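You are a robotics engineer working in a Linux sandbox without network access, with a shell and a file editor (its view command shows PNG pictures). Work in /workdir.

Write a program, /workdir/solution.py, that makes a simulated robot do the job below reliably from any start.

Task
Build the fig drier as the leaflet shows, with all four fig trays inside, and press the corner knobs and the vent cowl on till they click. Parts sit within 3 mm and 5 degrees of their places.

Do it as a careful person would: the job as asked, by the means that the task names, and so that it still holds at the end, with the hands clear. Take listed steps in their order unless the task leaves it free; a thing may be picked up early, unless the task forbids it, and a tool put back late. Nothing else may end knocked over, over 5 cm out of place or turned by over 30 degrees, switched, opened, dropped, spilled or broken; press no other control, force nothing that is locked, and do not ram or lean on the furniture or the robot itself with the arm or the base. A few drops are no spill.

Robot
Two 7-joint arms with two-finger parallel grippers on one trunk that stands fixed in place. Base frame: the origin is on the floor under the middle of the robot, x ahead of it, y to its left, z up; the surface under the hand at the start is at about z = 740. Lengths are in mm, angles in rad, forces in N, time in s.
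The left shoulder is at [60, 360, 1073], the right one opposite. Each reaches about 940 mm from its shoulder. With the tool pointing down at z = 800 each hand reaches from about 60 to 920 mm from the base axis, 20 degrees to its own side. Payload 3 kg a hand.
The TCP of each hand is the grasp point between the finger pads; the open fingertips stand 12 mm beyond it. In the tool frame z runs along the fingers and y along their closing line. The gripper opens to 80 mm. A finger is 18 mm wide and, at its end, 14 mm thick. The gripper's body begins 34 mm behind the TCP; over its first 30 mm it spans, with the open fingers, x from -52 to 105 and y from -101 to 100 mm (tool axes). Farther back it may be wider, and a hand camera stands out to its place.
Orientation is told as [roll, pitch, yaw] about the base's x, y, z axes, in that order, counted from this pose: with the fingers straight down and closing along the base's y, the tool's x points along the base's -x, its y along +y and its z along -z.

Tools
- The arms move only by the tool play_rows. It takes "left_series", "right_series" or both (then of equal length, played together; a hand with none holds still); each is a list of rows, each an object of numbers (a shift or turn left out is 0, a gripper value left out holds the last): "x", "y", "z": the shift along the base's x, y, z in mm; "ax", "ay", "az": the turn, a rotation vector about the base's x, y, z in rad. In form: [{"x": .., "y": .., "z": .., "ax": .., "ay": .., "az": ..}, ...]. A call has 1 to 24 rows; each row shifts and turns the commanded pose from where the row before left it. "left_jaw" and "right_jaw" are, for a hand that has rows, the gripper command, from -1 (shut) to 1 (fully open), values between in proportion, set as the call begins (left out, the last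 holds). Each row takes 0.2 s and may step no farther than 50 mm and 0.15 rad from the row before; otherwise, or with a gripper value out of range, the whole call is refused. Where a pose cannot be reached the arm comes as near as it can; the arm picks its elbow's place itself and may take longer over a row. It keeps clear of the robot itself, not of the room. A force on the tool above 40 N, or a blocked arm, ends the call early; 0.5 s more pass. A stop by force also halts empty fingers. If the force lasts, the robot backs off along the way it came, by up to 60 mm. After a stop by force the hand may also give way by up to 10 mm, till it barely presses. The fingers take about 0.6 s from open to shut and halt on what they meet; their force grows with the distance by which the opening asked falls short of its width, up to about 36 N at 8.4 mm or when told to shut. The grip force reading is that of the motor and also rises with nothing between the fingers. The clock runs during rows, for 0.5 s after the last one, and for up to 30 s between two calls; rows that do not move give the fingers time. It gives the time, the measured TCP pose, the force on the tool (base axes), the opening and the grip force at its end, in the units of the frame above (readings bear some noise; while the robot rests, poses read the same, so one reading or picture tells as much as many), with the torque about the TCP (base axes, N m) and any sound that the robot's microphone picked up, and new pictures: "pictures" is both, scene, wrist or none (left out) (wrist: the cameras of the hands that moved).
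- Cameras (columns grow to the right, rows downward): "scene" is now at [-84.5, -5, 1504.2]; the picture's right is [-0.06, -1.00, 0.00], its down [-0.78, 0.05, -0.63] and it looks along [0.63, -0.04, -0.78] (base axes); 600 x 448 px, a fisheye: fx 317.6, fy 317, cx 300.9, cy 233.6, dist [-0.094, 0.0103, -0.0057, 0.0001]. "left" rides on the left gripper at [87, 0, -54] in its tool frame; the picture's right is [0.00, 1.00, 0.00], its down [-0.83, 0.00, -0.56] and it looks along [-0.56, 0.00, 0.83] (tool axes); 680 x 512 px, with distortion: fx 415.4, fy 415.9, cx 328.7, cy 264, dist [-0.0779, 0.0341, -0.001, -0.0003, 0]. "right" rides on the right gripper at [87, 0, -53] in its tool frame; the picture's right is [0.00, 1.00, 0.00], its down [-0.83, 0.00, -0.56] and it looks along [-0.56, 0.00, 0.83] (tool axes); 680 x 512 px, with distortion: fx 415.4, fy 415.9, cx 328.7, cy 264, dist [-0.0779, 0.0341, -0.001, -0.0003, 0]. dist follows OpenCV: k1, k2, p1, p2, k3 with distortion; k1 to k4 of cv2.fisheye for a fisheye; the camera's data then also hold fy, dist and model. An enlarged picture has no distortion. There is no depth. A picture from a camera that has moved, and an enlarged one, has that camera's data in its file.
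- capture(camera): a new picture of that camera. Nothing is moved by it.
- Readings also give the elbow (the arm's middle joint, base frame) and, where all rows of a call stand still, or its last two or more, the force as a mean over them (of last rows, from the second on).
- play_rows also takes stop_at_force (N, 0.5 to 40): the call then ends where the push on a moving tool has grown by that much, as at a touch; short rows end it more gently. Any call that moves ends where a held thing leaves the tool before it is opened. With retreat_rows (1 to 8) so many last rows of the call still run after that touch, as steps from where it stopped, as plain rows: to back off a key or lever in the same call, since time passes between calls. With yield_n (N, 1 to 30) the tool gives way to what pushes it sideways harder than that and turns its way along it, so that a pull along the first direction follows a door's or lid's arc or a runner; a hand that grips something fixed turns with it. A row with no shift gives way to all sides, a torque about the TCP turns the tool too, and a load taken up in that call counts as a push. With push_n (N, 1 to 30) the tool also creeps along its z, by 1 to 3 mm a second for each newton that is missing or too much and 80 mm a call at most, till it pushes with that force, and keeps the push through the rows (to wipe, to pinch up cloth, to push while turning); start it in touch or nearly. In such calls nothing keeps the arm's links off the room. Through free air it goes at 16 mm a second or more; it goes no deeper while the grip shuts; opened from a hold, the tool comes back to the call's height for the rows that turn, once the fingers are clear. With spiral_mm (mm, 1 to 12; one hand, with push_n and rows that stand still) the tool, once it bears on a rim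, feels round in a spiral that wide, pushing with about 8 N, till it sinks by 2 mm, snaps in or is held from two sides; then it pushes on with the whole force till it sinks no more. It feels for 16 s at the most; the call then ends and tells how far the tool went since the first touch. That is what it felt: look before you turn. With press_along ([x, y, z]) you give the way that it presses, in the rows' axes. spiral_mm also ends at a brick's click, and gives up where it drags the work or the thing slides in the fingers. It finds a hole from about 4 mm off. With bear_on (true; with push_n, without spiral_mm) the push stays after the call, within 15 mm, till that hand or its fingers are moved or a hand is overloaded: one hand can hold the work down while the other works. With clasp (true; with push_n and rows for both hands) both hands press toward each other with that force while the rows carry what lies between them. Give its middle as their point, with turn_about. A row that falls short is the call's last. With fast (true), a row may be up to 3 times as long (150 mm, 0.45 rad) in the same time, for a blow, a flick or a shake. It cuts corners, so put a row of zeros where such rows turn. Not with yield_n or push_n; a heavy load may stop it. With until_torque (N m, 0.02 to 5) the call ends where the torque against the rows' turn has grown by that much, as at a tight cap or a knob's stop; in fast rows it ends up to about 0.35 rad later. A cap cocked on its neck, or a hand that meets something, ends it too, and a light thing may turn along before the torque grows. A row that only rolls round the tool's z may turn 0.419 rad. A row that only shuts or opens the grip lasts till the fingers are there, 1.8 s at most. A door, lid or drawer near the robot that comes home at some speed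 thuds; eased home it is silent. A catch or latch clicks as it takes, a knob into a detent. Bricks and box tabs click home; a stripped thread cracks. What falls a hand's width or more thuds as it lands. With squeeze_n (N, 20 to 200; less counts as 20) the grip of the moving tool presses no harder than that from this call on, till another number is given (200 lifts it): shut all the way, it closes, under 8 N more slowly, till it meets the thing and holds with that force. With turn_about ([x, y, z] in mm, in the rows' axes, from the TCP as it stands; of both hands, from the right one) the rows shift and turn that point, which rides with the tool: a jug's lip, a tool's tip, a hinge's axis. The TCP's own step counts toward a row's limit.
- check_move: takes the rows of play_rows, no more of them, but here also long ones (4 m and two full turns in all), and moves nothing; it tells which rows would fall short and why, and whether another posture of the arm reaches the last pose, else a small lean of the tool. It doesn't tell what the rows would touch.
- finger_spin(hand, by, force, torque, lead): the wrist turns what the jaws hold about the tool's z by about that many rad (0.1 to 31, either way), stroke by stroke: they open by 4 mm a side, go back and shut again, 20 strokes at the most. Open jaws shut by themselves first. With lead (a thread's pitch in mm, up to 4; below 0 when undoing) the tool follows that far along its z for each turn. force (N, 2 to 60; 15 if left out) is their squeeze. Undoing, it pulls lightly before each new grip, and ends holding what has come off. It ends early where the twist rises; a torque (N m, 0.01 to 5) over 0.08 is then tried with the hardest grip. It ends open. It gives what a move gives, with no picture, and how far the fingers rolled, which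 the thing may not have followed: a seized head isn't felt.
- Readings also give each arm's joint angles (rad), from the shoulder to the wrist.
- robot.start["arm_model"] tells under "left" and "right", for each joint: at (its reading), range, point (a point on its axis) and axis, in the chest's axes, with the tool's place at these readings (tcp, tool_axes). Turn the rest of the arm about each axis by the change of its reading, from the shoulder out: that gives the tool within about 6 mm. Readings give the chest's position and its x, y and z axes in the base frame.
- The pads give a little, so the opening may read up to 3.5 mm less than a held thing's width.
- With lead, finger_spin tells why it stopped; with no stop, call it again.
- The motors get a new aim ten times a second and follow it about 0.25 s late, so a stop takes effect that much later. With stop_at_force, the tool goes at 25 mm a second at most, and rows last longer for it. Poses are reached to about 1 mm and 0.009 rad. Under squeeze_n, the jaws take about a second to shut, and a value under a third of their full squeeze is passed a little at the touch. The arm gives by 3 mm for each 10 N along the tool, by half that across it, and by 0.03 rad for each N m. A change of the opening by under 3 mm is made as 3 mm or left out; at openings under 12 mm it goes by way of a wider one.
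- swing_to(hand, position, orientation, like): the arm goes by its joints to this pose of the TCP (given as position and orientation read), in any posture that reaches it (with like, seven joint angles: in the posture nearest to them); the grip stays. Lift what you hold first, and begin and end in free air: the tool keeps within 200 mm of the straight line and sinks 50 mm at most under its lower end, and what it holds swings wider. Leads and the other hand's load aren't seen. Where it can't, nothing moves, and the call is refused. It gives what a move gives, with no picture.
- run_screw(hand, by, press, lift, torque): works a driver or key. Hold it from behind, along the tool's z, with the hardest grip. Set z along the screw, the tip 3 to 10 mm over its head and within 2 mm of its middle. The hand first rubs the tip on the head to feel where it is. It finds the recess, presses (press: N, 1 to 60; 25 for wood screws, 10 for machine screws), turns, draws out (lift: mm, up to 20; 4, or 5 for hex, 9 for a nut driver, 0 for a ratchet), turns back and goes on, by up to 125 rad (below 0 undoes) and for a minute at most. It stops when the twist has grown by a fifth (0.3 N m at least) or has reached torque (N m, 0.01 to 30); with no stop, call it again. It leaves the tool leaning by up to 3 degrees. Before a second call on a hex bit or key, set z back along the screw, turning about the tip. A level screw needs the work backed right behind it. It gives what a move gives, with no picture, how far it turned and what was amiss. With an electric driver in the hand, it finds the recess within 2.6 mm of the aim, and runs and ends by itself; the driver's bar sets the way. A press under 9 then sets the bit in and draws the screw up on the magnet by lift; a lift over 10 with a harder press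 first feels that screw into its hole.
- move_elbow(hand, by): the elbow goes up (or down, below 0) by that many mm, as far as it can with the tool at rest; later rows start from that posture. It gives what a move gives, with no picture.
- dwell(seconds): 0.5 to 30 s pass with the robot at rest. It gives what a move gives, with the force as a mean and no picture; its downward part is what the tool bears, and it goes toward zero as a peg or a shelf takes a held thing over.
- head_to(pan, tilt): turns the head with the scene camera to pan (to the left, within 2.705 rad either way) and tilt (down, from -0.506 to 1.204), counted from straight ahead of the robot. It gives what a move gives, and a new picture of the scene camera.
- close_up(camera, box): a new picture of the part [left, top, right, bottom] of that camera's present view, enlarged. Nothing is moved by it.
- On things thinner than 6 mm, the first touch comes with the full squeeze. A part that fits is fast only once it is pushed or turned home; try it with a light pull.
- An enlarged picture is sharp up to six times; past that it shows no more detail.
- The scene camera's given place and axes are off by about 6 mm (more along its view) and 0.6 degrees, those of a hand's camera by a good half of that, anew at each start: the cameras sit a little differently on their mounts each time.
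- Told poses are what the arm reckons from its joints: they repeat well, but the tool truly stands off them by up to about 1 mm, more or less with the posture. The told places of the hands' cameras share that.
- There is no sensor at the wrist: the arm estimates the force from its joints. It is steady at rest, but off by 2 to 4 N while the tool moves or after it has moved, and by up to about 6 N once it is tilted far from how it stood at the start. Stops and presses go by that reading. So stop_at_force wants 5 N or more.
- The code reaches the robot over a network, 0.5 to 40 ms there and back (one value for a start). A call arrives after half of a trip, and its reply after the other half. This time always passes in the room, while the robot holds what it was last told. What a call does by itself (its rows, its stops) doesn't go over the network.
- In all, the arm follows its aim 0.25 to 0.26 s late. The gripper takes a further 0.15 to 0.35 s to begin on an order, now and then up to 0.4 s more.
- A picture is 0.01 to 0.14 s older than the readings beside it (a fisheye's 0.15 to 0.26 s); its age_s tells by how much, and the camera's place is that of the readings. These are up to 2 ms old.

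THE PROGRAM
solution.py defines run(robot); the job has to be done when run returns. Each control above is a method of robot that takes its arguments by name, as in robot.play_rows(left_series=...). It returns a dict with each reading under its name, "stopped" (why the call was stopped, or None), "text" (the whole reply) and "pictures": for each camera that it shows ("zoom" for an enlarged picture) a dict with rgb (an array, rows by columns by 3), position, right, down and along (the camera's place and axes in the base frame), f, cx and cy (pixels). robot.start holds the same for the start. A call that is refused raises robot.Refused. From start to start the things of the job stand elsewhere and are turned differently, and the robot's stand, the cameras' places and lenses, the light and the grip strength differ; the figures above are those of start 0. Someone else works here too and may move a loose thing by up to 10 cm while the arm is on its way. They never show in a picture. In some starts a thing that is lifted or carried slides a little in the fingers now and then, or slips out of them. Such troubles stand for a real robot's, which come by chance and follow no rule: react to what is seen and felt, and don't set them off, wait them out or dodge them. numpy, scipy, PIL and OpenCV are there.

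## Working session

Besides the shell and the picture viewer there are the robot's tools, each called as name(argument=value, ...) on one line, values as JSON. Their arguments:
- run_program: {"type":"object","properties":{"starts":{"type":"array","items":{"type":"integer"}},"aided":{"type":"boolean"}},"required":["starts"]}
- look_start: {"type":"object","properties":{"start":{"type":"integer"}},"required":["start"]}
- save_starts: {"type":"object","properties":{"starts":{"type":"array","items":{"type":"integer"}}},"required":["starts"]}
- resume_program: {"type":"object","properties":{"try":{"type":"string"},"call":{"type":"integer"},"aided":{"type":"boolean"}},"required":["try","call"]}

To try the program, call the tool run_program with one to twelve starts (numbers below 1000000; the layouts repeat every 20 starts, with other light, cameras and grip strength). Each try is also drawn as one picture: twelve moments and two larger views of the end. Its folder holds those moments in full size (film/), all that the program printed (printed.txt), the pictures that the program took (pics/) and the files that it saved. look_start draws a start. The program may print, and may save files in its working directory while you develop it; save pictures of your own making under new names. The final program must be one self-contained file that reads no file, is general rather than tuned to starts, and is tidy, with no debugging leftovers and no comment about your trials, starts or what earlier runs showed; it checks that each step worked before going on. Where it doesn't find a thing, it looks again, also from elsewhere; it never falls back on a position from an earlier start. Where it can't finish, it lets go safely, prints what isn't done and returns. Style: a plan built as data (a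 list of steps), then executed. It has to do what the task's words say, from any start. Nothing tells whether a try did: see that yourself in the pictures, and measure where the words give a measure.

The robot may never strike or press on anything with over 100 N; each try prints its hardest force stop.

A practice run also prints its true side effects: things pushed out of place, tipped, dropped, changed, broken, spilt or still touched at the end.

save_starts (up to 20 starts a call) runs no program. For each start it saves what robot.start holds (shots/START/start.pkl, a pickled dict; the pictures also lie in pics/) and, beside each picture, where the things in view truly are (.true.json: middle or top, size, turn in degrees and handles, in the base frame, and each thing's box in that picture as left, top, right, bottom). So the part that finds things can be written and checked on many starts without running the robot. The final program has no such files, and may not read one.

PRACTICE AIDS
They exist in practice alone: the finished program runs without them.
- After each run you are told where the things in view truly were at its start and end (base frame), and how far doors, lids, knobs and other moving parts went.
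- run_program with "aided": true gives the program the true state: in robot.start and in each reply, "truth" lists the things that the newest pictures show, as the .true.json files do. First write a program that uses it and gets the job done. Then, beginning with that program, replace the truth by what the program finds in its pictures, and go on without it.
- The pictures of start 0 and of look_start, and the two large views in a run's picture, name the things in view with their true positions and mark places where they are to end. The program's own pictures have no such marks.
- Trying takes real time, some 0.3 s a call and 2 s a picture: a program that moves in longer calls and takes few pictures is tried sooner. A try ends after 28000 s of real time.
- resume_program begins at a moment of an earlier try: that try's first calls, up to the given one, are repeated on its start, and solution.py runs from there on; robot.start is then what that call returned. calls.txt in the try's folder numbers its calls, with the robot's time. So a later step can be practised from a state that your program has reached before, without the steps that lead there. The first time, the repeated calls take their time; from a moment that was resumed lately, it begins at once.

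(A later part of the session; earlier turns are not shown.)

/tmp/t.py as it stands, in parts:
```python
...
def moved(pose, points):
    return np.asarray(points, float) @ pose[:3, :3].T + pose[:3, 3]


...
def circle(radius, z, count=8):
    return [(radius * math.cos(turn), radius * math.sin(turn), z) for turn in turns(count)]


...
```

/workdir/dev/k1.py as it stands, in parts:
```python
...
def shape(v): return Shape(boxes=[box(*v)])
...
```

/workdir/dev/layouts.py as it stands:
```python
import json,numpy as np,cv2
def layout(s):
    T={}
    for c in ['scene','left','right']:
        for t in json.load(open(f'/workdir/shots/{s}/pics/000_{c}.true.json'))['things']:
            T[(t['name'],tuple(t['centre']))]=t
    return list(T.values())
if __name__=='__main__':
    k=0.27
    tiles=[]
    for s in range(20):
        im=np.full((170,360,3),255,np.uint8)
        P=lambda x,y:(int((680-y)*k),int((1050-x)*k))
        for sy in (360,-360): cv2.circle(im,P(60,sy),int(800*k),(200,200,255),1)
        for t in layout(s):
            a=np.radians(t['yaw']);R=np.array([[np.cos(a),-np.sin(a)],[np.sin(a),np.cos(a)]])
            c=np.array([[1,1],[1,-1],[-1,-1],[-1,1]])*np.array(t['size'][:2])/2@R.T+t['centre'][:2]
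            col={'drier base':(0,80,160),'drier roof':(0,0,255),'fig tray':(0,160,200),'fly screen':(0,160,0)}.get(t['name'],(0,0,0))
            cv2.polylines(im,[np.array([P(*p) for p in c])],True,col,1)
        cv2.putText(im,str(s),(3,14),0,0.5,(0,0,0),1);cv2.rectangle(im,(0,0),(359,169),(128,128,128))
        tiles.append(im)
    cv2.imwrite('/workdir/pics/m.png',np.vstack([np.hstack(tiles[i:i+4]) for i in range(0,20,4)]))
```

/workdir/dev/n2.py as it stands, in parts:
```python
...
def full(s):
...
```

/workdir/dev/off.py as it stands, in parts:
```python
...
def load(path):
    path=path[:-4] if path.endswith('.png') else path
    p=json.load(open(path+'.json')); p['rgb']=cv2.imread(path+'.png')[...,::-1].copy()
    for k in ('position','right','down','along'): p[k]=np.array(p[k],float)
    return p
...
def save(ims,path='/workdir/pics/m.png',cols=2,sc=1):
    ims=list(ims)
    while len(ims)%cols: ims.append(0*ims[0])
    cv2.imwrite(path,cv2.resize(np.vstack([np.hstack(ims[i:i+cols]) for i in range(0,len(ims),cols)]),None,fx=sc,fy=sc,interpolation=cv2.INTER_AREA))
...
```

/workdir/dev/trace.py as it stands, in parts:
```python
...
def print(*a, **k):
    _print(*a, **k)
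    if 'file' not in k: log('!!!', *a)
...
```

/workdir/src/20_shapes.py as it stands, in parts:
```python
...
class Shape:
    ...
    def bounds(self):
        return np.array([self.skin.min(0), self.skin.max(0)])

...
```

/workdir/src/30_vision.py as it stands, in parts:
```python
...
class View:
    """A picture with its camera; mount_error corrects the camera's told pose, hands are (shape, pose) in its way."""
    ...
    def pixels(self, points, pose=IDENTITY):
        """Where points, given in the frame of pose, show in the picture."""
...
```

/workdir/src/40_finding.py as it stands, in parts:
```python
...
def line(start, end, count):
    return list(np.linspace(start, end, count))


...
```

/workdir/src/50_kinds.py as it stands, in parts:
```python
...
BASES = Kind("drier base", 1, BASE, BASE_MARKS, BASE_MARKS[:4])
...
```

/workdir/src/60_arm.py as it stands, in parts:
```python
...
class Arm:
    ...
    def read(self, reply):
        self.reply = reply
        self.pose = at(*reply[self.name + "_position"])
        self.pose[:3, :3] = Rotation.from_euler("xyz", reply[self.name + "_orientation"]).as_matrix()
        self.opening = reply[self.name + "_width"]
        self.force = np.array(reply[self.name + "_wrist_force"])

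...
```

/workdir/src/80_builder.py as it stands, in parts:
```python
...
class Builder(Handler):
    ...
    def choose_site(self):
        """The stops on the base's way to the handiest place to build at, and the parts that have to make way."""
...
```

```bash
cd /workdir && ls runs/033_start9 | grep -v jpg; ls runs/033_start12 | grep -v jpg; cat dev/n1.py dev/trace.py; cat dev/off.py
```

```text
calls.txt
film
film.png
found0071.pkl
found0099.pkl
hunt0063.pkl
hunt0091.pkl
insp0070.pkl
insp0097.pkl
log.txt
lost0056.pkl
lost0084.pkl
pics
printed.txt
solution.py
state00.pkl
state01.pkl
state02.pkl
state03.pkl
state04.pkl
calls.txt
film
film.png
log.txt
measures.pkl
pics
printed.txt
solution.py
state00.pkl
state01.pkl
state02.pkl
state03.pkl
state04.pkl
state05.pkl
state06.pkl
state07.pkl
state08.pkl
state09.pkl
state10.pkl
state11.pkl
state12.pkl
state13.pkl
state14.pkl
state15.pkl
state16.pkl
state17.pkl
state18.pkl
exec(open('/workdir/dev/off.py').read())
import sys; sys.path.insert(0,'/workdir/dev')
from layouts import layout
import pickle,time
class R: pass
def world(s):
    r=R(); r.start=pickle.load(open(f'/workdir/shots/{s}/start.pkl','rb')); r.check_move=lambda **k:{'text':''}
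    b=Builder(r); K={k.name:k for k in ON_TABLE}
    L=layout(s)
    for t in L:
        if t['name'] in K:
            pose=at(*t['centre'][:2],740,np.radians(t['yaw']))
            if K[t['name']] is BASES and pose[1,1]<pose[0,1]: pose=pose@at(yaw=math.pi)
            b.parts.append(Part(K[t['name']],pose))
    return b,L
if __name__=='__main__':
    b,L=world(0)
    for t in L: print(t['name'],t['centre'],t['yaw'],t['size'])


# ======================= development tracer (never part of the final program)
import pickle, os, sys, traceback, time as _time
np.set_printoptions(precision=2, suppress=True, linewidth=200)
_L = open('log.txt', 'w')
_S = dict(calls=0, pics=0, truth={}, last=None, builder=None)
def log(*a):
    print(_S['calls'], *a, file=_L); _L.flush()
def six(T):
    s = step_of(T); return np.r_[s[:3], np.degrees(s[3:])]
def who(n=2, k=2):
    f = sys._getframe(n); out = []
    while f and len(out) < k:
        if f.f_code.co_name not in ('play', 'move', 'call', '<lambda>', 'wrapped_', '<listcomp>', 'fit', '_fit', '<genexpr>', 'go', 'lift'): out.append(f.f_code.co_name)
        f = f.f_back
    return '<'.join(out)
class Spy:
    def __init__(s, r): s.r = r; s.start = r.start; s.Refused = r.Refused
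    def __getattr__(s, name):
        def call(**k):
            r = getattr(s.r, name)(**k); _S['calls'] += 1
            if r.get('truth'): _S['last'] = r['truth']
            if name != 'play_rows' and r.get('heard'): log(name, 'HEARD', r['heard'])
            if name in ('move_elbow', 'swing_to'): log(name, k['hand'][0], f"t{r['clock']}", r[k['hand'] + '_position'], r[k['hand'] + '_elbow'], r[k['hand'] + '_joint angles'], r['stopped'] or '')
            if name == 'close_up': _S.setdefault('shots', []).append({k: v for k, v in r['pictures']['zoom'].items() if k != 'rgb'})
            if name == 'play_rows':
                h = 'left' if 'left_series' in k else 'right'; rows = k[h + '_series']
                d = np.array([sum(q.get(c, 0) for q in rows) for c in 'xyz'])
                extra = [l for l in r['text'].split('\n') if l.split(':')[0] not in r] + ([('HEARD', r['heard'])] if r.get('heard') else [])
                log(who(), h[0], f"t{r['clock']}", len(rows), np.round(d, 1), '->', r[h + '_position'], r[h + '_orientation'], 'F', r[h + '_wrist_force'], 'w', r[h + '_width'], ('STOP ' + ('touch ' + r['stopped'][11:17] if 'as much as was asked' in r['stopped'] else r['stopped'][:200])) if r['stopped'] else '', extra or '')
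            return r
        return call
def draw(sights, poses, tag):
    ims = {}
    for (view, shape, blockers), pose in zip(sights, poses):
        im = ims.setdefault(id(view), np.ascontiguousarray(np.asarray(view.picture['rgb'], np.uint8)[..., ::-1])); t = Trace(view, shape, pose, blockers, 0.6)
        for p, a in zip(t.pixels, t.agreement()): cv2.circle(im, tuple(np.round(p * 8).astype(int)), 7, (0, 255, 0) if a > .3 else (255, 0, 255), -1, cv2.LINE_AA, 3)
    for i, im in enumerate(ims.values()): cv2.imwrite(f"o{_S['calls']:04d}_{tag}{i}.jpg", im[::-1, ::-1] if im.shape[1] == 680 else im, [cv2.IMWRITE_JPEG_QUALITY, 85])
_adjust, _fit0 = adjust, fit
def name_of(shape): return next((k for k, v in globals().items() if v is shape and k.isupper()), 'DRIER')
def near_truth(shape, pose):
    n = {'BASE': 'drier base', 'DRIER': 'drier base', 'ROOF': 'drier roof', 'TRAY': 'fig tray', 'KNOB': 'corner knob', 'COWL': 'vent cowl', 'FRAME': 'side frame', 'SCREEN': 'fly screen'}.get(name_of(shape))
    T = [t for t in _S['last'] or [] if t['name'] == n]
    if not T: return ''
    c = moved(pose, (6.5, 0, 0)) if n == 'side frame' else pose[:3, 3]
    t = min(T, key=lambda t: np.linalg.norm(c - (*t['centre'][:2], t['foot_top_z'][0])))
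    return f"true {t['centre'][:2]} z{t['foot_top_z'][0]} yaw{t['yaw']} tilt{t['tilt']}"
def _fit(views, shape, guess, spread, blockers=(), reaches=COARSE, starts=(None,)):
    pose, q = _fit0(views, shape, guess, spread, blockers, reaches, starts)
    w = who(1, 2)
    if _S.get('fits') is not None: _S['fits'].append((pose, q))
    elif 'enter' not in w and 'locate' not in w and 'scan' not in w:
        log('  fit', w, name_of(shape), f'q={q:.2f}', fmt(six(pose)), 'd', fmt(six(inverse(guess) @ pose)), near_truth(shape, pose))
        if len(views) == 1 and 'calibrate' not in w: draw([(views[0], shape, blockers)], [pose], name_of(shape))
    return pose, q
fmt = lambda v: '[' + ' '.join(f'{x:.1f}' for x in v) + ']'
def report(w, sights, place, u, tr, n=1):
    k = 1 if len(sights) > 1 else 0; P = place(u); U = u.reshape(-1, 6) * [1, 1, 1, 57.3, 57.3, 57.3]
    log('  adj', w, name_of(sights[k][1]), f'n{n} q', ' '.join(f'{agreement_of([t]):.2f}' for t in tr), *map(fmt, U[:2]), 'at', fmt(six(P[k])), *(['rel', fmt(six(inverse(P[0]) @ P[1]))] if k else []), near_truth(sights[k][1], P[k]))
    draw(sights, P, 'm_' + name_of(sights[k][1]))
def adjust_(sights, place, spread, reaches=COARSE, start=None):
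    u, tr = _adjust(sights, place, spread, reaches, start)
    w = sys._getframe(1).f_code.co_name
    if w == 'attempt':
        P = place(u); _S.setdefault('attempts', []).append((sights, lambda u, P=P: P, u, tr))
    elif w not in ('fit', '<listcomp>'): report(who(2, 1), sights, place, u, tr)
    return u, tr
fit, adjust = _fit, adjust_
_KINDS = {k.name: k for k in (*ON_TABLE, FRAMES, SCREENS)}
_GRIPS = {id(g): (k.name, i) for k in _KINDS.values() for i, g in enumerate(k.grips)}
import io
class Pk(pickle.Pickler):
    def persistent_id(s, x):
        if isinstance(x, Kind): return ('kind', x.name)
        if isinstance(x, Grip) and id(x) in _GRIPS: return ('grip', *_GRIPS[id(x)])
        if isinstance(x, Spy): return ('robot',)
        if isinstance(x, View): return ('view', {**x.picture, 'rgb': None})
        if isinstance(x, dict) and 'pictures' in x: return ('reply', {k: v for k, v in x.items() if k != 'pictures'})
        if isinstance(x, type) and x.__name__ in ('Part', 'Arm', 'Builder', 'Grip'): return ('cls', x.__name__)
class Un(pickle.Unpickler):
    def persistent_load(s, p):
        if p[0] == 'kind': return _KINDS[p[1]]
        if p[0] == 'grip': return _KINDS[p[1]].grips[p[2]]
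        if p[0] == 'robot': return s.robot
        if p[0] == 'view': return View({**p[1], 'rgb': np.zeros((512, 680, 3), np.uint8)})
        return p[1] if p[0] == 'reply' else globals()[p[1]]
def frozen(x):
    f = io.BytesIO(); Pk(f).dump(x); return f.getvalue()
def thawed(data, robot=None):
    u = Un(io.BytesIO(data)); u.robot = robot; return u.load()
def dump(b, number, name=None): open(name or f'state{number:02d}.pkl', 'wb').write(frozen((b, number, _S['calls'])))
_measure = Scout.measure
def measure(self, arm, part):
    st = dict(state=frozen((self, arm, part)), calls=_S['calls']); _S['shots'] = st['shots'] = []
    _S['attempts'] = A = []; out = None; w = who(2, 1)
    try:
        out = _measure(self, arm, part); return out
    finally:
        if A:
            key = (lambda a: -agreement_of(a[3][1::2])) if out is None else (lambda a: np.abs(inverse(a[1](0)[0]) @ a[1](0)[1] - out).sum())
            report(w, *min(A, key=key), n=len(A))
        st['truth'] = _S['last']; pickle.dump(st, open('measures.pkl', 'ab')); _S['shots'] = []
Scout.measure = measure
def pack(views): return [dict(pic={**v.picture, 'rgb': cv2.imencode('.png', np.asarray(v.picture['rgb'], np.uint8))[1]}, err=inverse(v.told) @ v.pose, hands=[(s.boxes, p) for s, p in v.hands]) for v in views]
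def unpack(L): return [View({**d['pic'], 'rgb': cv2.imdecode(d['pic']['rgb'], 1)}, d['err'], [(Shape(meshes=s), p) for s, p in d['hands']]) for d in L]
_around, _inspect, _recover = Scout.views_around, Scout.inspect, Scout.recover
def views_around(self, point, radius):
    c = _S['calls']; views = _S['views'] = _around(self, point, radius); f = sys._getframe(1)
    pickle.dump(dict(state=frozen((self, f.f_locals['part'])), views=pack(views), point=point, guess=f.f_locals.get('guess'), truth=_S['last']), open(f"{'hunt' if radius > 250 else 'insp'}{_S['calls']:04d}.pkl", 'wb'))
    log('  views', f.f_code.co_name, len(views), 'from call', c, fmt(point)); return views
def inspect(self, part, guesses):
    _S['fits'] = F = []; t = _time.time(); ok = _inspect(self, part, guesses); _S['fits'] = None
    F.sort(key=lambda r: -r[1]); k = part.kind
    log('!!! inspect', k.name, ok, 'q', fmt([100 * r[1] for r in F[:4]]), 'mid', fmt(moved(F[0][0], k.middle)), 'tilt %.0f' % np.degrees(tilt_of(part.pose if ok else F[0][0])), near_truth(k.shape, at(*moved(F[0][0], k.middle))), f'{_time.time() - t:.0f}s')
    draw([(v, k.shape, self.blockers(part, F[0][0])) for v in _S['views']], [F[0][0]] * 9, 'insp')
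    return ok
def recover(self, part):
    dump(self, _S['step'], f"lost{_S['calls']:04d}.pkl"); _recover(self, part); dump(self, _S['step'], f"found{_S['calls']:04d}.pkl")
Scout.views_around, Scout.inspect, Scout.recover = views_around, inspect, recover
_close, _play = Handler.close_on, Arm.play
def close_on(self, arm, part, grip):
    log('  grip', arm.name, part.kind.name, _GRIPS.get(id(grip), (0, 'rough'))[1], 'pinch' * grip.pinch, 'tilt %.2f' % tilt_of(part.pose @ grip.pose))
    first = not part.stray; _close(self, arm, part, grip)
    if DROPS and first and _S['rng'].random() < DROPS.get(part.kind.name.split()[1], 0) and _S.setdefault('drops', 0) < DROPS['most']:
        _S['drop'] = int(_S['rng'].integers(*DROPS['rows']))
def play(self, rows, **options):
    n = _S.get('drop')
    if n is None or not self.load: _S['drop'] = n if self.mate.load else None; return _play(self, rows, **options)
    if n >= len(rows) or options: _S['drop'] = max(0, n - len(rows)); return _play(self, rows, **options)
    _S['drop'] = None; _S['drops'] += 1
    if n: _play(self, rows[:n])
    log('!!! harness opens the jaws', self.load.kind.name, fmt(self.held()[:3, 3]))
    self.read(self.robot.play_rows(**{self.name + '_series': rows[n:n + 2], self.name + '_jaw': (self.grip.width + 12) / 40 - 1}))
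    self.read(self.robot.dwell(seconds=1.0)); self.load.lost = True
    raise Setback(f"the {self.let_go().kind.name} was dropped by the harness")
Handler.close_on, Arm.play = close_on, play
def restore(robot, path):
    b, number, _S['calls'] = thawed(open(path, 'rb').read(), robot); return b, number
_locate = Scout.locate
def locate(self, arm, holder):
    old = holder.pose; _S['fits'] = F = []
    try: _locate(self, arm, holder)
    finally: _S['fits'] = None; log('  locate', holder.kind.name, fmt([100 * r[1] for r in F]), fmt(six(holder.pose)), 'd', fmt(six(inverse(old) @ holder.pose)))
Scout.locate = locate
_print = print
def print(*a, **k):
    _print(*a, **k)
    if 'file' not in k: log('!!!', *a)
def run(robot):
    robot = Spy(robot); t0 = _time.time()
    _S['rng'] = np.random.default_rng(int(np.asarray(robot.start['pictures']['left']['rgb']).sum() if 'left' in robot.start.get('pictures', {}) else 0) + SEED)
    builder, first = restore(robot, RESUME) if RESUME else (Builder(robot), 0)
    try:
        for number, step in list(enumerate(PLAN))[first:]:
            _S['step'] = number; dump(builder, number); log('=====', number, step[0], f'{_time.time() - t0:.0f}s')
            if number >= STOP: break
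            ok = carry_out(builder, *step)
            if number in (0, 3):
                for p in builder.parts: log('   part', p.kind.name, six(p.pose)[[0, 1, 2, 5]], near_truth(p.kind.shape, p.pose))
                log('   mounts', six(builder.left.mount_error), six(builder.right.mount_error), six(builder.head_error))
            if not ok:
                print('FAILED at', number, step[0]); break
        else: print('built')
    except Exception:
        print(traceback.format_exc()[-900:])
import glob,json,sys
for f in sorted(glob.glob('/workdir/src/*.py')): exec(compile(open(f).read(),f,'exec'))
np.set_printoptions(precision=2,suppress=True,linewidth=170)
def load(path):
    path=path[:-4] if path.endswith('.png') else path
    p=json.load(open(path+'.json')); p['rgb']=cv2.imread(path+'.png')[...,::-1].copy()
    for k in ('position','right','down','along'): p[k]=np.array(p[k],float)
    return p
def overlay(view,items,flip=True):
    im=np.clip(view.image,0,255).astype(np.uint8)[...,::-1].copy()
    for it in items:
        t=Trace(view,it[0],it[1],it[2] if len(it)>2 else (),0.6)
        for p,a in zip(t.pixels,t.agreement()): cv2.circle(im,tuple(np.round(p*8).astype(int)),9,(0,255,0) if a>.3 else (255,0,255),-1,cv2.LINE_AA,3)
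    return cv2.resize(im[::-1,::-1] if flip else im,(680,512))
def save(ims,path='/workdir/pics/m.png',cols=2,sc=1):
    ims=list(ims)
    while len(ims)%cols: ims.append(0*ims[0])
    cv2.imwrite(path,cv2.resize(np.vstack([np.hstack(ims[i:i+cols]) for i in range(0,len(ims),cols)]),None,fx=sc,fy=sc,interpolation=cv2.INTER_AREA))
def six(T): return np.r_[T[:3,3],np.degrees(Rotation.from_matrix(T[:3,:3]).as_rotvec())]
```

View /workdir/runs/033_start9/film.png

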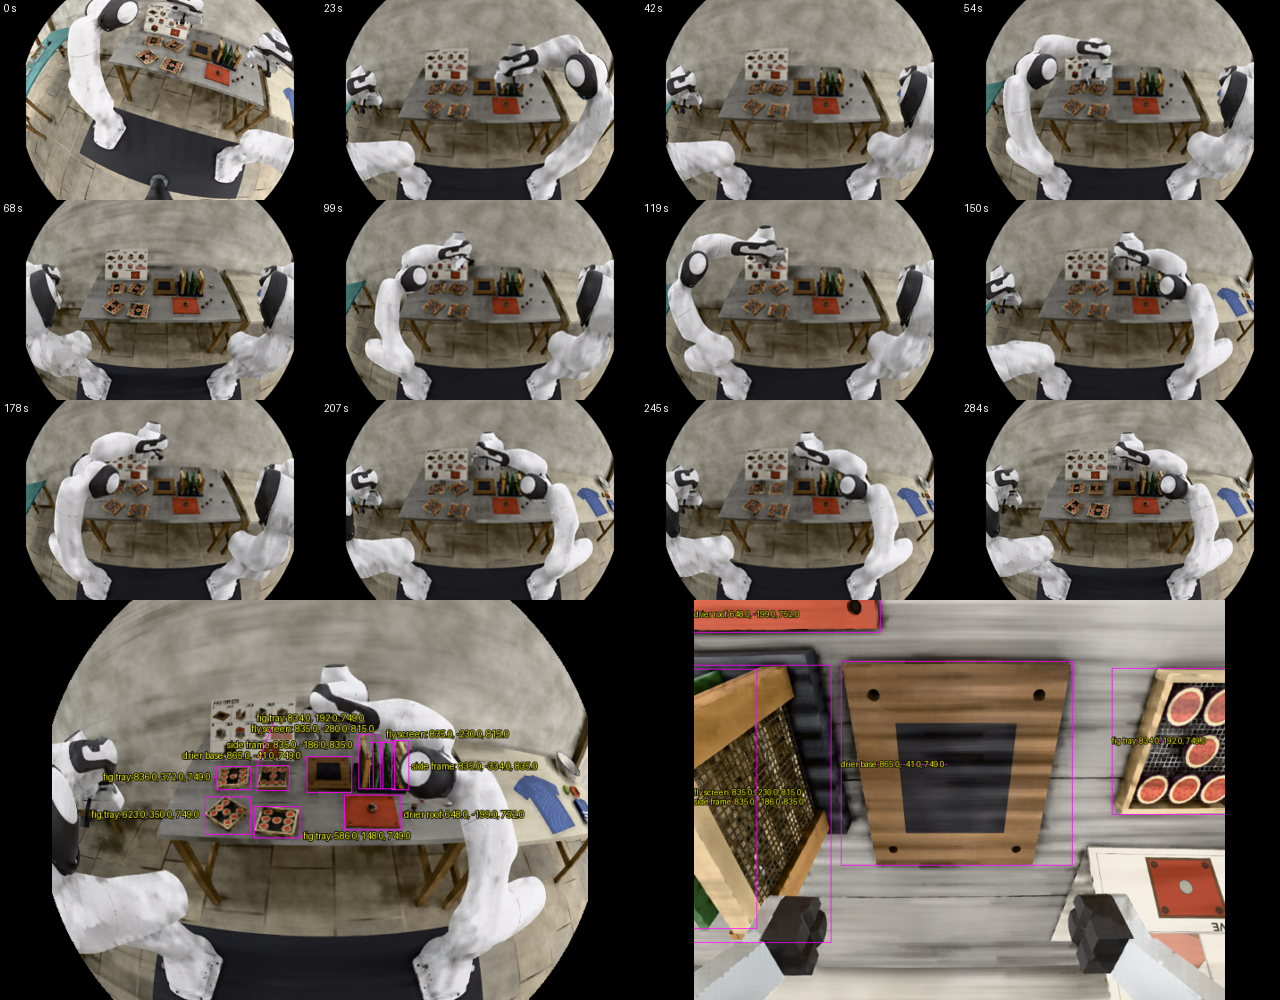

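```bash
cd /workdir && cat > dev/map.py <<'EOF'
exec(open('/workdir/dev/n2.py').read().split("if __name__")[0])
COL={'drier base':(40,80,140),'rack':(60,60,60),'drier roof':(30,30,220),'fig tray':(0,170,230),'corner knob':(0,0,0),'vent cowl':(160,0,160),'side frame':(0,140,0),'fly screen':(0,100,0)}
def px(p,sc=.3): return (int((760-p[1])*sc),int((1020-p[0])*sc))
def outline(kind,pose):
    if kind.round: return moved(pose,circle(kind.shape.bounds[1,0],0.0,16))
    lo,hi=kind.shape.bounds; return moved(pose,[(lo[0],lo[1],0),(hi[0],lo[1],0),(hi[0],hi[1],0),(lo[0],hi[1],0)])
def drawmap(b,extra=(),title='',sc=.3):
    im=np.full((int(560*sc),int(1520*sc),3),255,np.uint8)
    lo,hi=b.known_area; cv2.rectangle(im,px(lo,sc),px(hi,sc),(210,210,210),1)
    for p in b.parts: cv2.polylines(im,[np.array([px(q,sc) for q in outline(p.kind,p.pose)])],True,COL[p.kind.name],2 if not p.kind.round else 1)
    for kind,pose in extra: cv2.polylines(im,[np.array([px(q,sc) for q in outline(kind,pose)])],True,(255,120,0),1)
    cv2.putText(im,title,(4,14),0,.45,(0,0,0),1); cv2.rectangle(im,(0,0),(im.shape[1]-1,im.shape[0]-1),(0,0,0),1)
    return im
if __name__=='__main__':
    ims=[]
    for s in range(20):
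        b=full(s); stops,hin=b.choose_site()
        ims.append(drawmap(b,[(BASES,p) for p in stops],f"{s} {[h.kind.name.split()[1] for h in hin]} {len(b.parts)}"))
    save(ims,cols=3)
EOF
python3 dev/map.py; grep -v "^[0-9]* \(cross\|settle\|set_jaws\)" runs/033_start9/log.txt | sed -n 1,200p | cut -c1-210 | grep -v "fit \|calibrate" | tail -70
```

```text
6    part side frame [ 845.56 -173.99  763.99  -90.19] true [835.0, -186.0] z748.0 yaw90.0 tilt0
6    part fly screen [ 845.22 -274.48  746.99   89.81] true [835.0, -280.0] z745.0 yaw0.0 tilt0
6    part fly screen [ 845.39 -224.49  746.99   89.81] true [835.0, -230.0] z745.0 yaw0.0 tilt0
6    part fig tray [843.88 199.21 742.56  67.44] true [827.0, 189.0] z740.0 yaw-112.0 tilt0
6    part fig tray [858.38 384.99 741.2   96.24] true [836.0, 372.0] z740.0 yaw-83.0 tilt0
6    part fig tray [639.27 362.35 741.36  57.27] true [623.0, 350.0] z740.0 yaw-122.0 tilt0
6    part fig tray [598.03 157.35 742.4   82.76] true [586.0, 148.0] z740.0 yaw83.0 tilt0
6    part corner knob [ 675.52 -370.7   739.96  153.88] true [667.0, -376.0] z740.0 yaw-45.0 tilt0
6    part corner knob [ 716.86 -416.41  739.95  152.38] true [708.0, -422.0] z740.0 yaw74.0 tilt0
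6    part corner knob [ 637.62 -325.08  739.91  155.51] true [629.0, -331.0] z740.0 yaw-73.0 tilt0
6    part corner knob [ 695.46 -528.59  739.96  145.67] true [688.0, -534.0] z740.0 yaw-91.0 tilt0
6    part vent cowl [ 891.6  -462.22  739.96  154.6 ] true [891.0, -473.0] z740.0 yaw64.0 tilt0
6    mounts [0. 0. 0. 0. 0. 0.] [0. 0. 0. 0. 0. 0.] [0. 0. 0. 0. 0. 0.]
35 ===== 3 take stock of the parts 73s
40    part drier roof [ 649.31 -198.92  739.72   89.06] true [648.0, -199.0] z740.0 yaw-91.0 tilt0
40    part drier base [866.49 -39.87 740.71  -0.38] true [865.0, -41.0] z740.0 yaw-1.0 tilt0
40    part rack [ 839.82 -255.46  737.51   90.11] 
40    part side frame [ 839.98 -340.96  759.51   90.11] true [835.0, -334.0] z748.0 yaw-90.0 tilt0
40    part side frame [ 839.68 -179.96  759.51  -89.89] true [835.0, -186.0] z748.0 yaw90.0 tilt0
40    part fly screen [ 839.87 -280.46  742.51   90.11] true [835.0, -280.0] z745.0 yaw0.0 tilt0
40    part fly screen [ 839.78 -230.46  742.51   90.11] true [835.0, -230.0] z745.0 yaw0.0 tilt0
40    part fig tray [838.31 374.2  741.42  96.69] true [836.0, 372.0] z740.0 yaw-83.0 tilt0
40    part fig tray [829.03 190.69 740.94  67.92] true [827.0, 189.0] z740.0 yaw-112.0 tilt0
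40    part fig tray [624.84 351.57 740.79  57.81] true [623.0, 350.0] z740.0 yaw-122.0 tilt0
40    part fig tray [586.98 148.05 740.61  83.42] true [586.0, 148.0] z740.0 yaw83.0 tilt0
40    part corner knob [ 667.09 -375.55  740.36  153.84] true [667.0, -376.0] z740.0 yaw-45.0 tilt0
40    part corner knob [ 708.52 -420.74  740.37  152.39] true [708.0, -422.0] z740.0 yaw74.0 tilt0
40    part corner knob [ 688.29 -532.63  740.4   145.73] true [688.0, -534.0] z740.0 yaw-91.0 tilt0
40    part corner knob [ 629.08 -330.39  740.31  155.49] true [629.0, -331.0] z740.0 yaw-73.0 tilt0
40    part vent cowl [ 882.96 -466.42  740.44  154.45] true [891.0, -473.0] z740.0 yaw64.0 tilt0
40    mounts [ 2.41 -0.32  4.91 -0.03 -0.01 -0.04] [ 0.82  1.69  0.18 -0.23  0.08  0.15] [ 7.96  4.23  2.09 -0.2   0.01 -0.38]
40 ===== 4 clear a place to build at 105s
48   grip left fig tray 0  tilt 0.00
52 feel<close_on l t105.5 7 [  0.   0. -26.] -> [775.3, 210.6, 758.2] [0.002, -0.002, 1.187] F [0.6, 0.1, 1.6] w 27.7  
54 pick<shift l t108.1 3 [ 0.  0. 30.] -> [775.4, 210.5, 787.9] [0.003, 0.0, 1.187] F [0.9, 0.2, -3.1] w 6.4  
56 !!! clear a place to build at: the fig tray slipped out of the fingers
63   views recover 3 from call 56 [836.2 182.2 790.4]
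65 move_elbow l t127.7 [762.4, 286.2, 1017.8] [277.0, 375.9, 1317.1] [-0.195, 0.482, 0.321, 1.602, 0.012, 0.948, -0.874] 
70   views inspect 3 from call 63 [836.3 181.9 745.5]
70 !!! inspect fig tray True q [61.6 61.5 32.0 31.7] mid [836.4 182.3 750.0] tilt 0 true [836.0, 183.0] z740.0 yaw-140.0 tilt0 12s
77   grip left fig tray 0  tilt 0.00
81 feel<close_on l t163.9 7 [  0.1   0.  -26. ] -> [799.5, 225.5, 757.8] [-0.002, 0.0, 0.71] F [0.4, -0.1, 1.1] w 28.4  
83 pick<shift l t166.3 3 [ 0.  0. 30.] -> [799.1, 225.1, 787.9] [-0.004, 0.0, 0.71] F [0.5, -0.6, -1.7] w 0.0 STOP stopped in row 3 (left hand): the held thing left the tool; the commanded pose is now the measu
84 !!! clear a place to build at: the fig tray slipped out of the fingers
91   views recover 3 from call 84 [836.3 181.8 790.4]
97   views inspect 3 from call 91 [836.6 181.7 745.7]
97 !!! inspect fig tray True q [60.7 60.5 30.9 29.6] mid [836.7 181.3 750.1] tilt 0 true [836.0, 182.0] z740.0 yaw-139.0 tilt0 10s
99 move_elbow l t196.9 [331.3, 620.0, 1049.2] [-37.0, 347.2, 1385.0] [-0.414, -0.534, -0.335, 2.627, -0.197, 1.038, -0.606] 
105   grip left fig tray 0  tilt 0.00
108 feel<close_on l t220.8 7 [  0.   0. -26.] -> [799.3, 224.8, 758.0] [-0.005, 0.0, 0.71] F [-0.1, 0.0, 1.2] w 27.8  
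110 pick<shift l t223.2 3 [ 0.  0. 30.] -> [798.9, 224.7, 787.6] [-0.002, 0.0, 0.71] F [0.3, 0.5, -2.3] w 6.4  
113   adj sight_load TRAY n1 q 0.76 [0.1 0.6 0.5 -0.0 -0.7 0.2] at [834.4 192.3 767.1 -0.2 -0.7 -0.0] true [833.0, 193.0] z765.0 yaw180.0 tilt0
118 feel<put_down l t232.0 11 [  0.   0. -22.] -> [834.6, 248.7, 758.3] [-0.002, 0.005, -0.003] F [-0.1, 0.2, -1.1] w 6.4 STOP touch row 11 
120 put_down<shift l t234.8 4 [ 0.5  0.1 35. ] -> [834.0, 248.4, 792.4] [-0.002, 0.014, -0.003] F [0.4, -0.7, -1.2] w 28.4  
123 !!! clear a place to build at: there is no room for the fig tray
124 travel<visit r t250.9 1 [-0.1 -0.5  0.4] -> [791.6, -46.3, 971.8] [0.002, 0.0, 0.002] F [1.6, -0.3, -0.7] w 80.0  
125 !!! clear a place to build at: there is no room for the fig tray
126 travel<visit r t256.5 1 [-0.  -1.   0.6] -> [791.8, -47.4, 973.0] [0.002, -0.002, 0.002] F [1.0, -0.4, -0.2] w 80.0  
127 !!! clear a place to build at: there is no room for the fig tray
128 travel<visit r t261.9 1 [-0.1 -0.2 -0.6] -> [791.7, -48.0, 972.2] [0.002, 0.0, -0.007] F [0.6, 0.0, -1.4] w 80.0  
129 !!! clear a place to build at: there is no room for the fig tray
130 travel<visit r t267.4 1 [ 0.2 -0.   0.2] -> [791.7, -48.2, 972.4] [0.002, -0.002, 0.001] F [0.4, -0.1, 0.1] w 80.0  
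131 !!! clear a place to build at: there is no room for the fig tray
132 travel<visit r t272.7 1 [-0.   0.6  0. ] -> [791.3, -45.9, 972.2] [-0.005, 0.009, 0.004] F [1.3, 0.2, -1.8] w 80.0  
133 !!! clear a place to build at: there is no room for the fig tray
134 travel<visit r t278.4 1 [ 0.2 -1.3  0.2] -> [791.5, -48.3, 973.2] [0.0, -0.002, 0.0] F [0.8, -0.3, -1.7] w 80.0  
135 !!! clear a place to build at: there is no room for the fig tray
136 travel<visit r t283.9 1 [ 0.1  0.9 -0.8] -> [792.4, -47.5, 971.8] [0.0, -0.002, 0.0] F [1.1, -0.6, -0.7] w 80.0  
137 !!! clear a place to build at: there is no room for the fig tray
137 !!! FAILED at 4 clear a place to build atTraceback (most recent call last):
  File "/workdir/dev/map.py", line 1, in <module>
    exec(open('/workdir/dev/n2.py').read().split("if __name__")[0])
    ~~~~^^^^^^^^^^^^^^^^^^^^^^^^^^^^^^^^^^^^^^^^^^^^^^^^^^^^^^^^^^^
  File "<string>", line 1
    exec(open('/workdir/dev/n1.py').read().split("
                                                 ^
SyntaxError: unterminated string literal (detected at line 1)
```

```bash
cd /workdir && sed -i '1s/.*/exec(open("\/workdir\/dev\/n2.py").read().split("\\nif __name__")[0])/' dev/map.py && python3 dev/map.py
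```

```text
(no output)
```

View /workdir/pics/m.png

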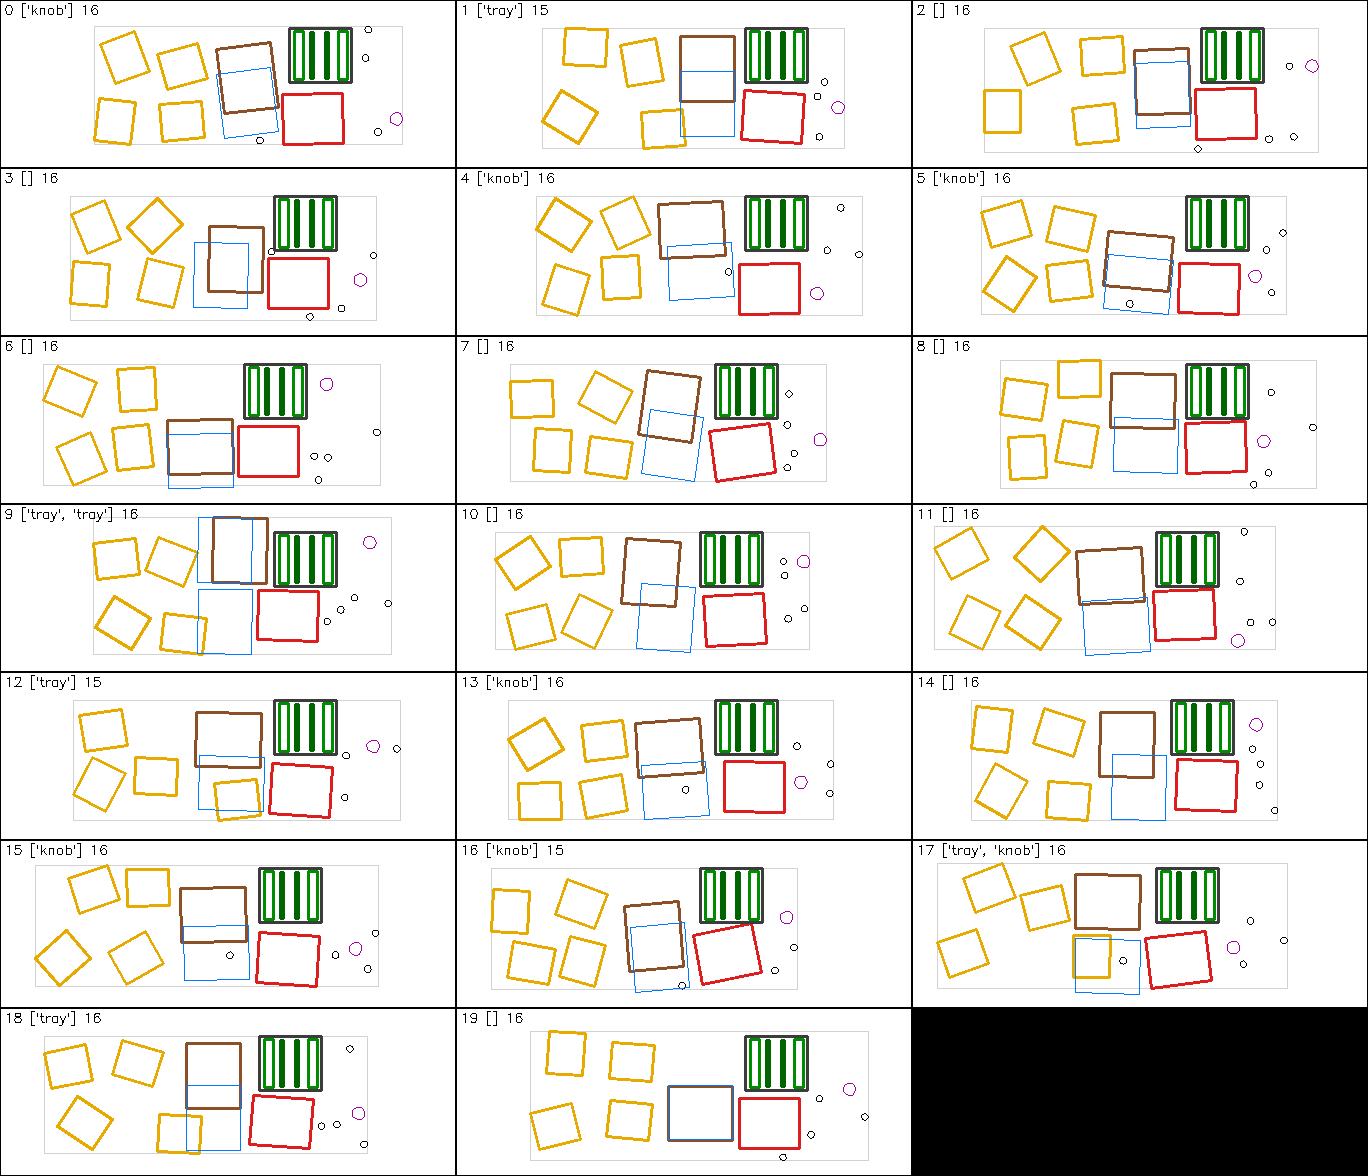

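```bash
cd /workdir && cat src/30_vision.py | sed -n 1,75p; ls runs/033_start9/pics | head -12; ls shots/3 shots/3/pics
```

```text
# ---------------------------------------------------------------- pictures


class View:
    """A picture with its camera; mount_error corrects the camera's told pose, hands are (shape, pose) in its way."""

    def __init__(self, picture, mount_error=IDENTITY, hands=()):
        self.picture, self.hands, self.told = picture, list(hands), np.eye(4)
        axes = np.column_stack([picture[name] for name in ("right", "down", "along")])
        self.told[:3, :3] = Rotation.from_matrix(axes).as_matrix()
        self.told[:3, 3] = picture["position"]
        self.pose = self.told @ mount_error
        self.focal = np.array([picture["f"], picture.get("fy", picture["f"])], float)
        self.centre = np.array([picture["cx"], picture["cy"]], float)
        self.lens = picture.get("model")
        self.distortion = picture.get("dist")
        self.image = cv2.GaussianBlur(np.asarray(picture["rgb"], np.float32), (0, 0), 0.7)
        self.root = np.sqrt(self.image)
        self.size = np.array(self.image.shape[1::-1])
        self.blurred = {}

    @cached_property
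    def tones(self):
        return tones(self.image)

    def edges(self, blur):
        """For eight directions, at half the size, how much an edge across that direction stands out nearby."""
        blur = max(1, round(blur / 2))
        if blur not in self.blurred:
            slopes = np.stack([cv2.Sobel(self.root, -1, *order, scale=0.25) for order in ((1, 0), (0, 1))], -1)
            maps = np.array([cv2.pyrDown(np.minimum(np.linalg.norm(slopes @ way, axis=2), 1))
                             for way in np.float32(circle(1, 0, 16))[:8, :2]])
            self.blurred[blur] = np.array([cv2.GaussianBlur(edge, (0, 0), blur - 0.5) - cv2.blur(edge, (6 * blur + 3,) * 2)
                                           for edge in maps - np.roll(maps, 4, 0)])
        return self.blurred[blur]

    def depth(self, blockers, points, margin):
        """The share of the way to each point after which one of the blockers or hands is met."""
        ends = np.vstack([self.pose[:3, 3], points])
        nearest = np.full(len(points), np.inf)
        for shape, pose in (*self.hands, *blockers):
            local = moved(inverse(pose), ends)
            nearest = np.minimum(nearest, shape.depth(local[0], local[1:], margin))
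        return nearest

    def pixels(self, points, pose=IDENTITY):
        """Where points, given in the frame of pose, show in the picture."""
        local = moved(inverse(self.pose) @ pose, points)
        flat = local[..., :2] / np.maximum(local[..., 2:], 1e-3)
        square = (flat ** 2).sum(-1, keepdims=True)
        if self.lens == "fisheye":
            radius = np.sqrt(square) + 1e-9
            angle = np.arctan(radius)
            flat = flat * angle * np.polyval([*self.distortion[::-1], 1], angle ** 2) / radius
        elif self.distortion is not None:
            k1, k2, p1, p2, k3 = self.distortion
            square = np.minimum(square, 2.0)
            x, y = np.clip(flat[..., :1], -2, 2), np.clip(flat[..., 1:], -2, 2)
            flat = flat * np.polyval([k3, k2, k1, 1], square) + np.concatenate(
                [2 * p1 * x * y + p2 * (square + 2 * x * x), p1 * (square + 2 * y * y) + 2 * p2 * x * y], -1)
        return flat * self.focal + self.centre

    def inside(self, pixels, border=3):
        return ((pixels > border) & (pixels < self.size - 1 - border)).all(-1)

    def box_around(self, points):
        """The part of the picture that holds these points, as far as they are in it."""
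        pixels = np.clip(self.pixels(points), 0, self.size - 1)
        half = np.clip(1.1 * (np.ptp(pixels, axis=0) / self.size).max(), 0.17, 1.0) * (self.size - 1) / 2
        middle = np.clip((pixels.min(0) + pixels.max(0)) / 2, half, self.size - 1 - half)
        return [int(value) for value in (*(middle - half + 0.5), *(middle + half + 0.5))]

    def sample(self, pixels):
        pixels = np.clip(pixels, -1e4, 1e4).astype(np.float32)
        return cv2.remap(self.root, pixels[..., 0], pixels[..., 1], cv2.INTER_LINEAR, borderMode=cv2.BORDER_REPLICATE)
000_left.json
000_left.png
000_right.json
000_right.png
000_scene.json
000_scene.png
004_scene.json
004_scene.png
005_zoom.json
005_zoom.png
006_zoom.json
006_zoom.png
shots/3:
pics
start.pkl

shots/3/pics:
000_left.json
000_left.png
000_left.true.json
000_right.json
000_right.png
000_right.true.json
000_scene.json
000_scene.png
000_scene.true.json
```

```bash
cd /workdir && cat > dev/table.py <<'EOF'
exec(open('/workdir/dev/off.py').read())
import os
runs={}
for d in sorted(glob.glob('/workdir/runs/*_start*')):
    s=int(d.split('start')[1]); f=sorted(glob.glob(d+'/pics/*_scene.png'))
    if len(f)>1: runs[s]=f[1]
print(sorted(runs))
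ims=[]
for s,f in sorted(runs.items())[:14]:
    v=View(load(f)); X,Y=np.meshgrid(np.arange(1200,400,-4.0),np.arange(1000,-1000,-4.0),indexing='ij')
    P=v.pixels(np.stack([X,Y,0*X+740],-1)).astype(np.float32)
    im=cv2.remap(np.asarray(v.picture['rgb'],np.uint8)[...,::-1].copy(),P[...,0],P[...,1],cv2.INTER_LINEAR)
    for y in range(-800,801,200): cv2.line(im,((1000-y)//4,0),((1000-y)//4,10),(0,255,255),1); cv2.line(im,((1000-y)//4,170),((1000-y)//4,200),(0,255,255),1)
    for x in (500,1000): cv2.line(im,(0,(1200-x)//4),(60,(1200-x)//4),(0,255,255),1)
    cv2.putText(im,str(s),(4,24),0,.6,(0,255,0),2); ims.append(im)
save(ims,cols=3,sc=.95)
EOF
python3 dev/table.py
```

```text
[0, 1, 2, 3, 4, 5, 6, 7, 8, 9, 10, 11, 12, 13, 14, 15, 16, 17]
```

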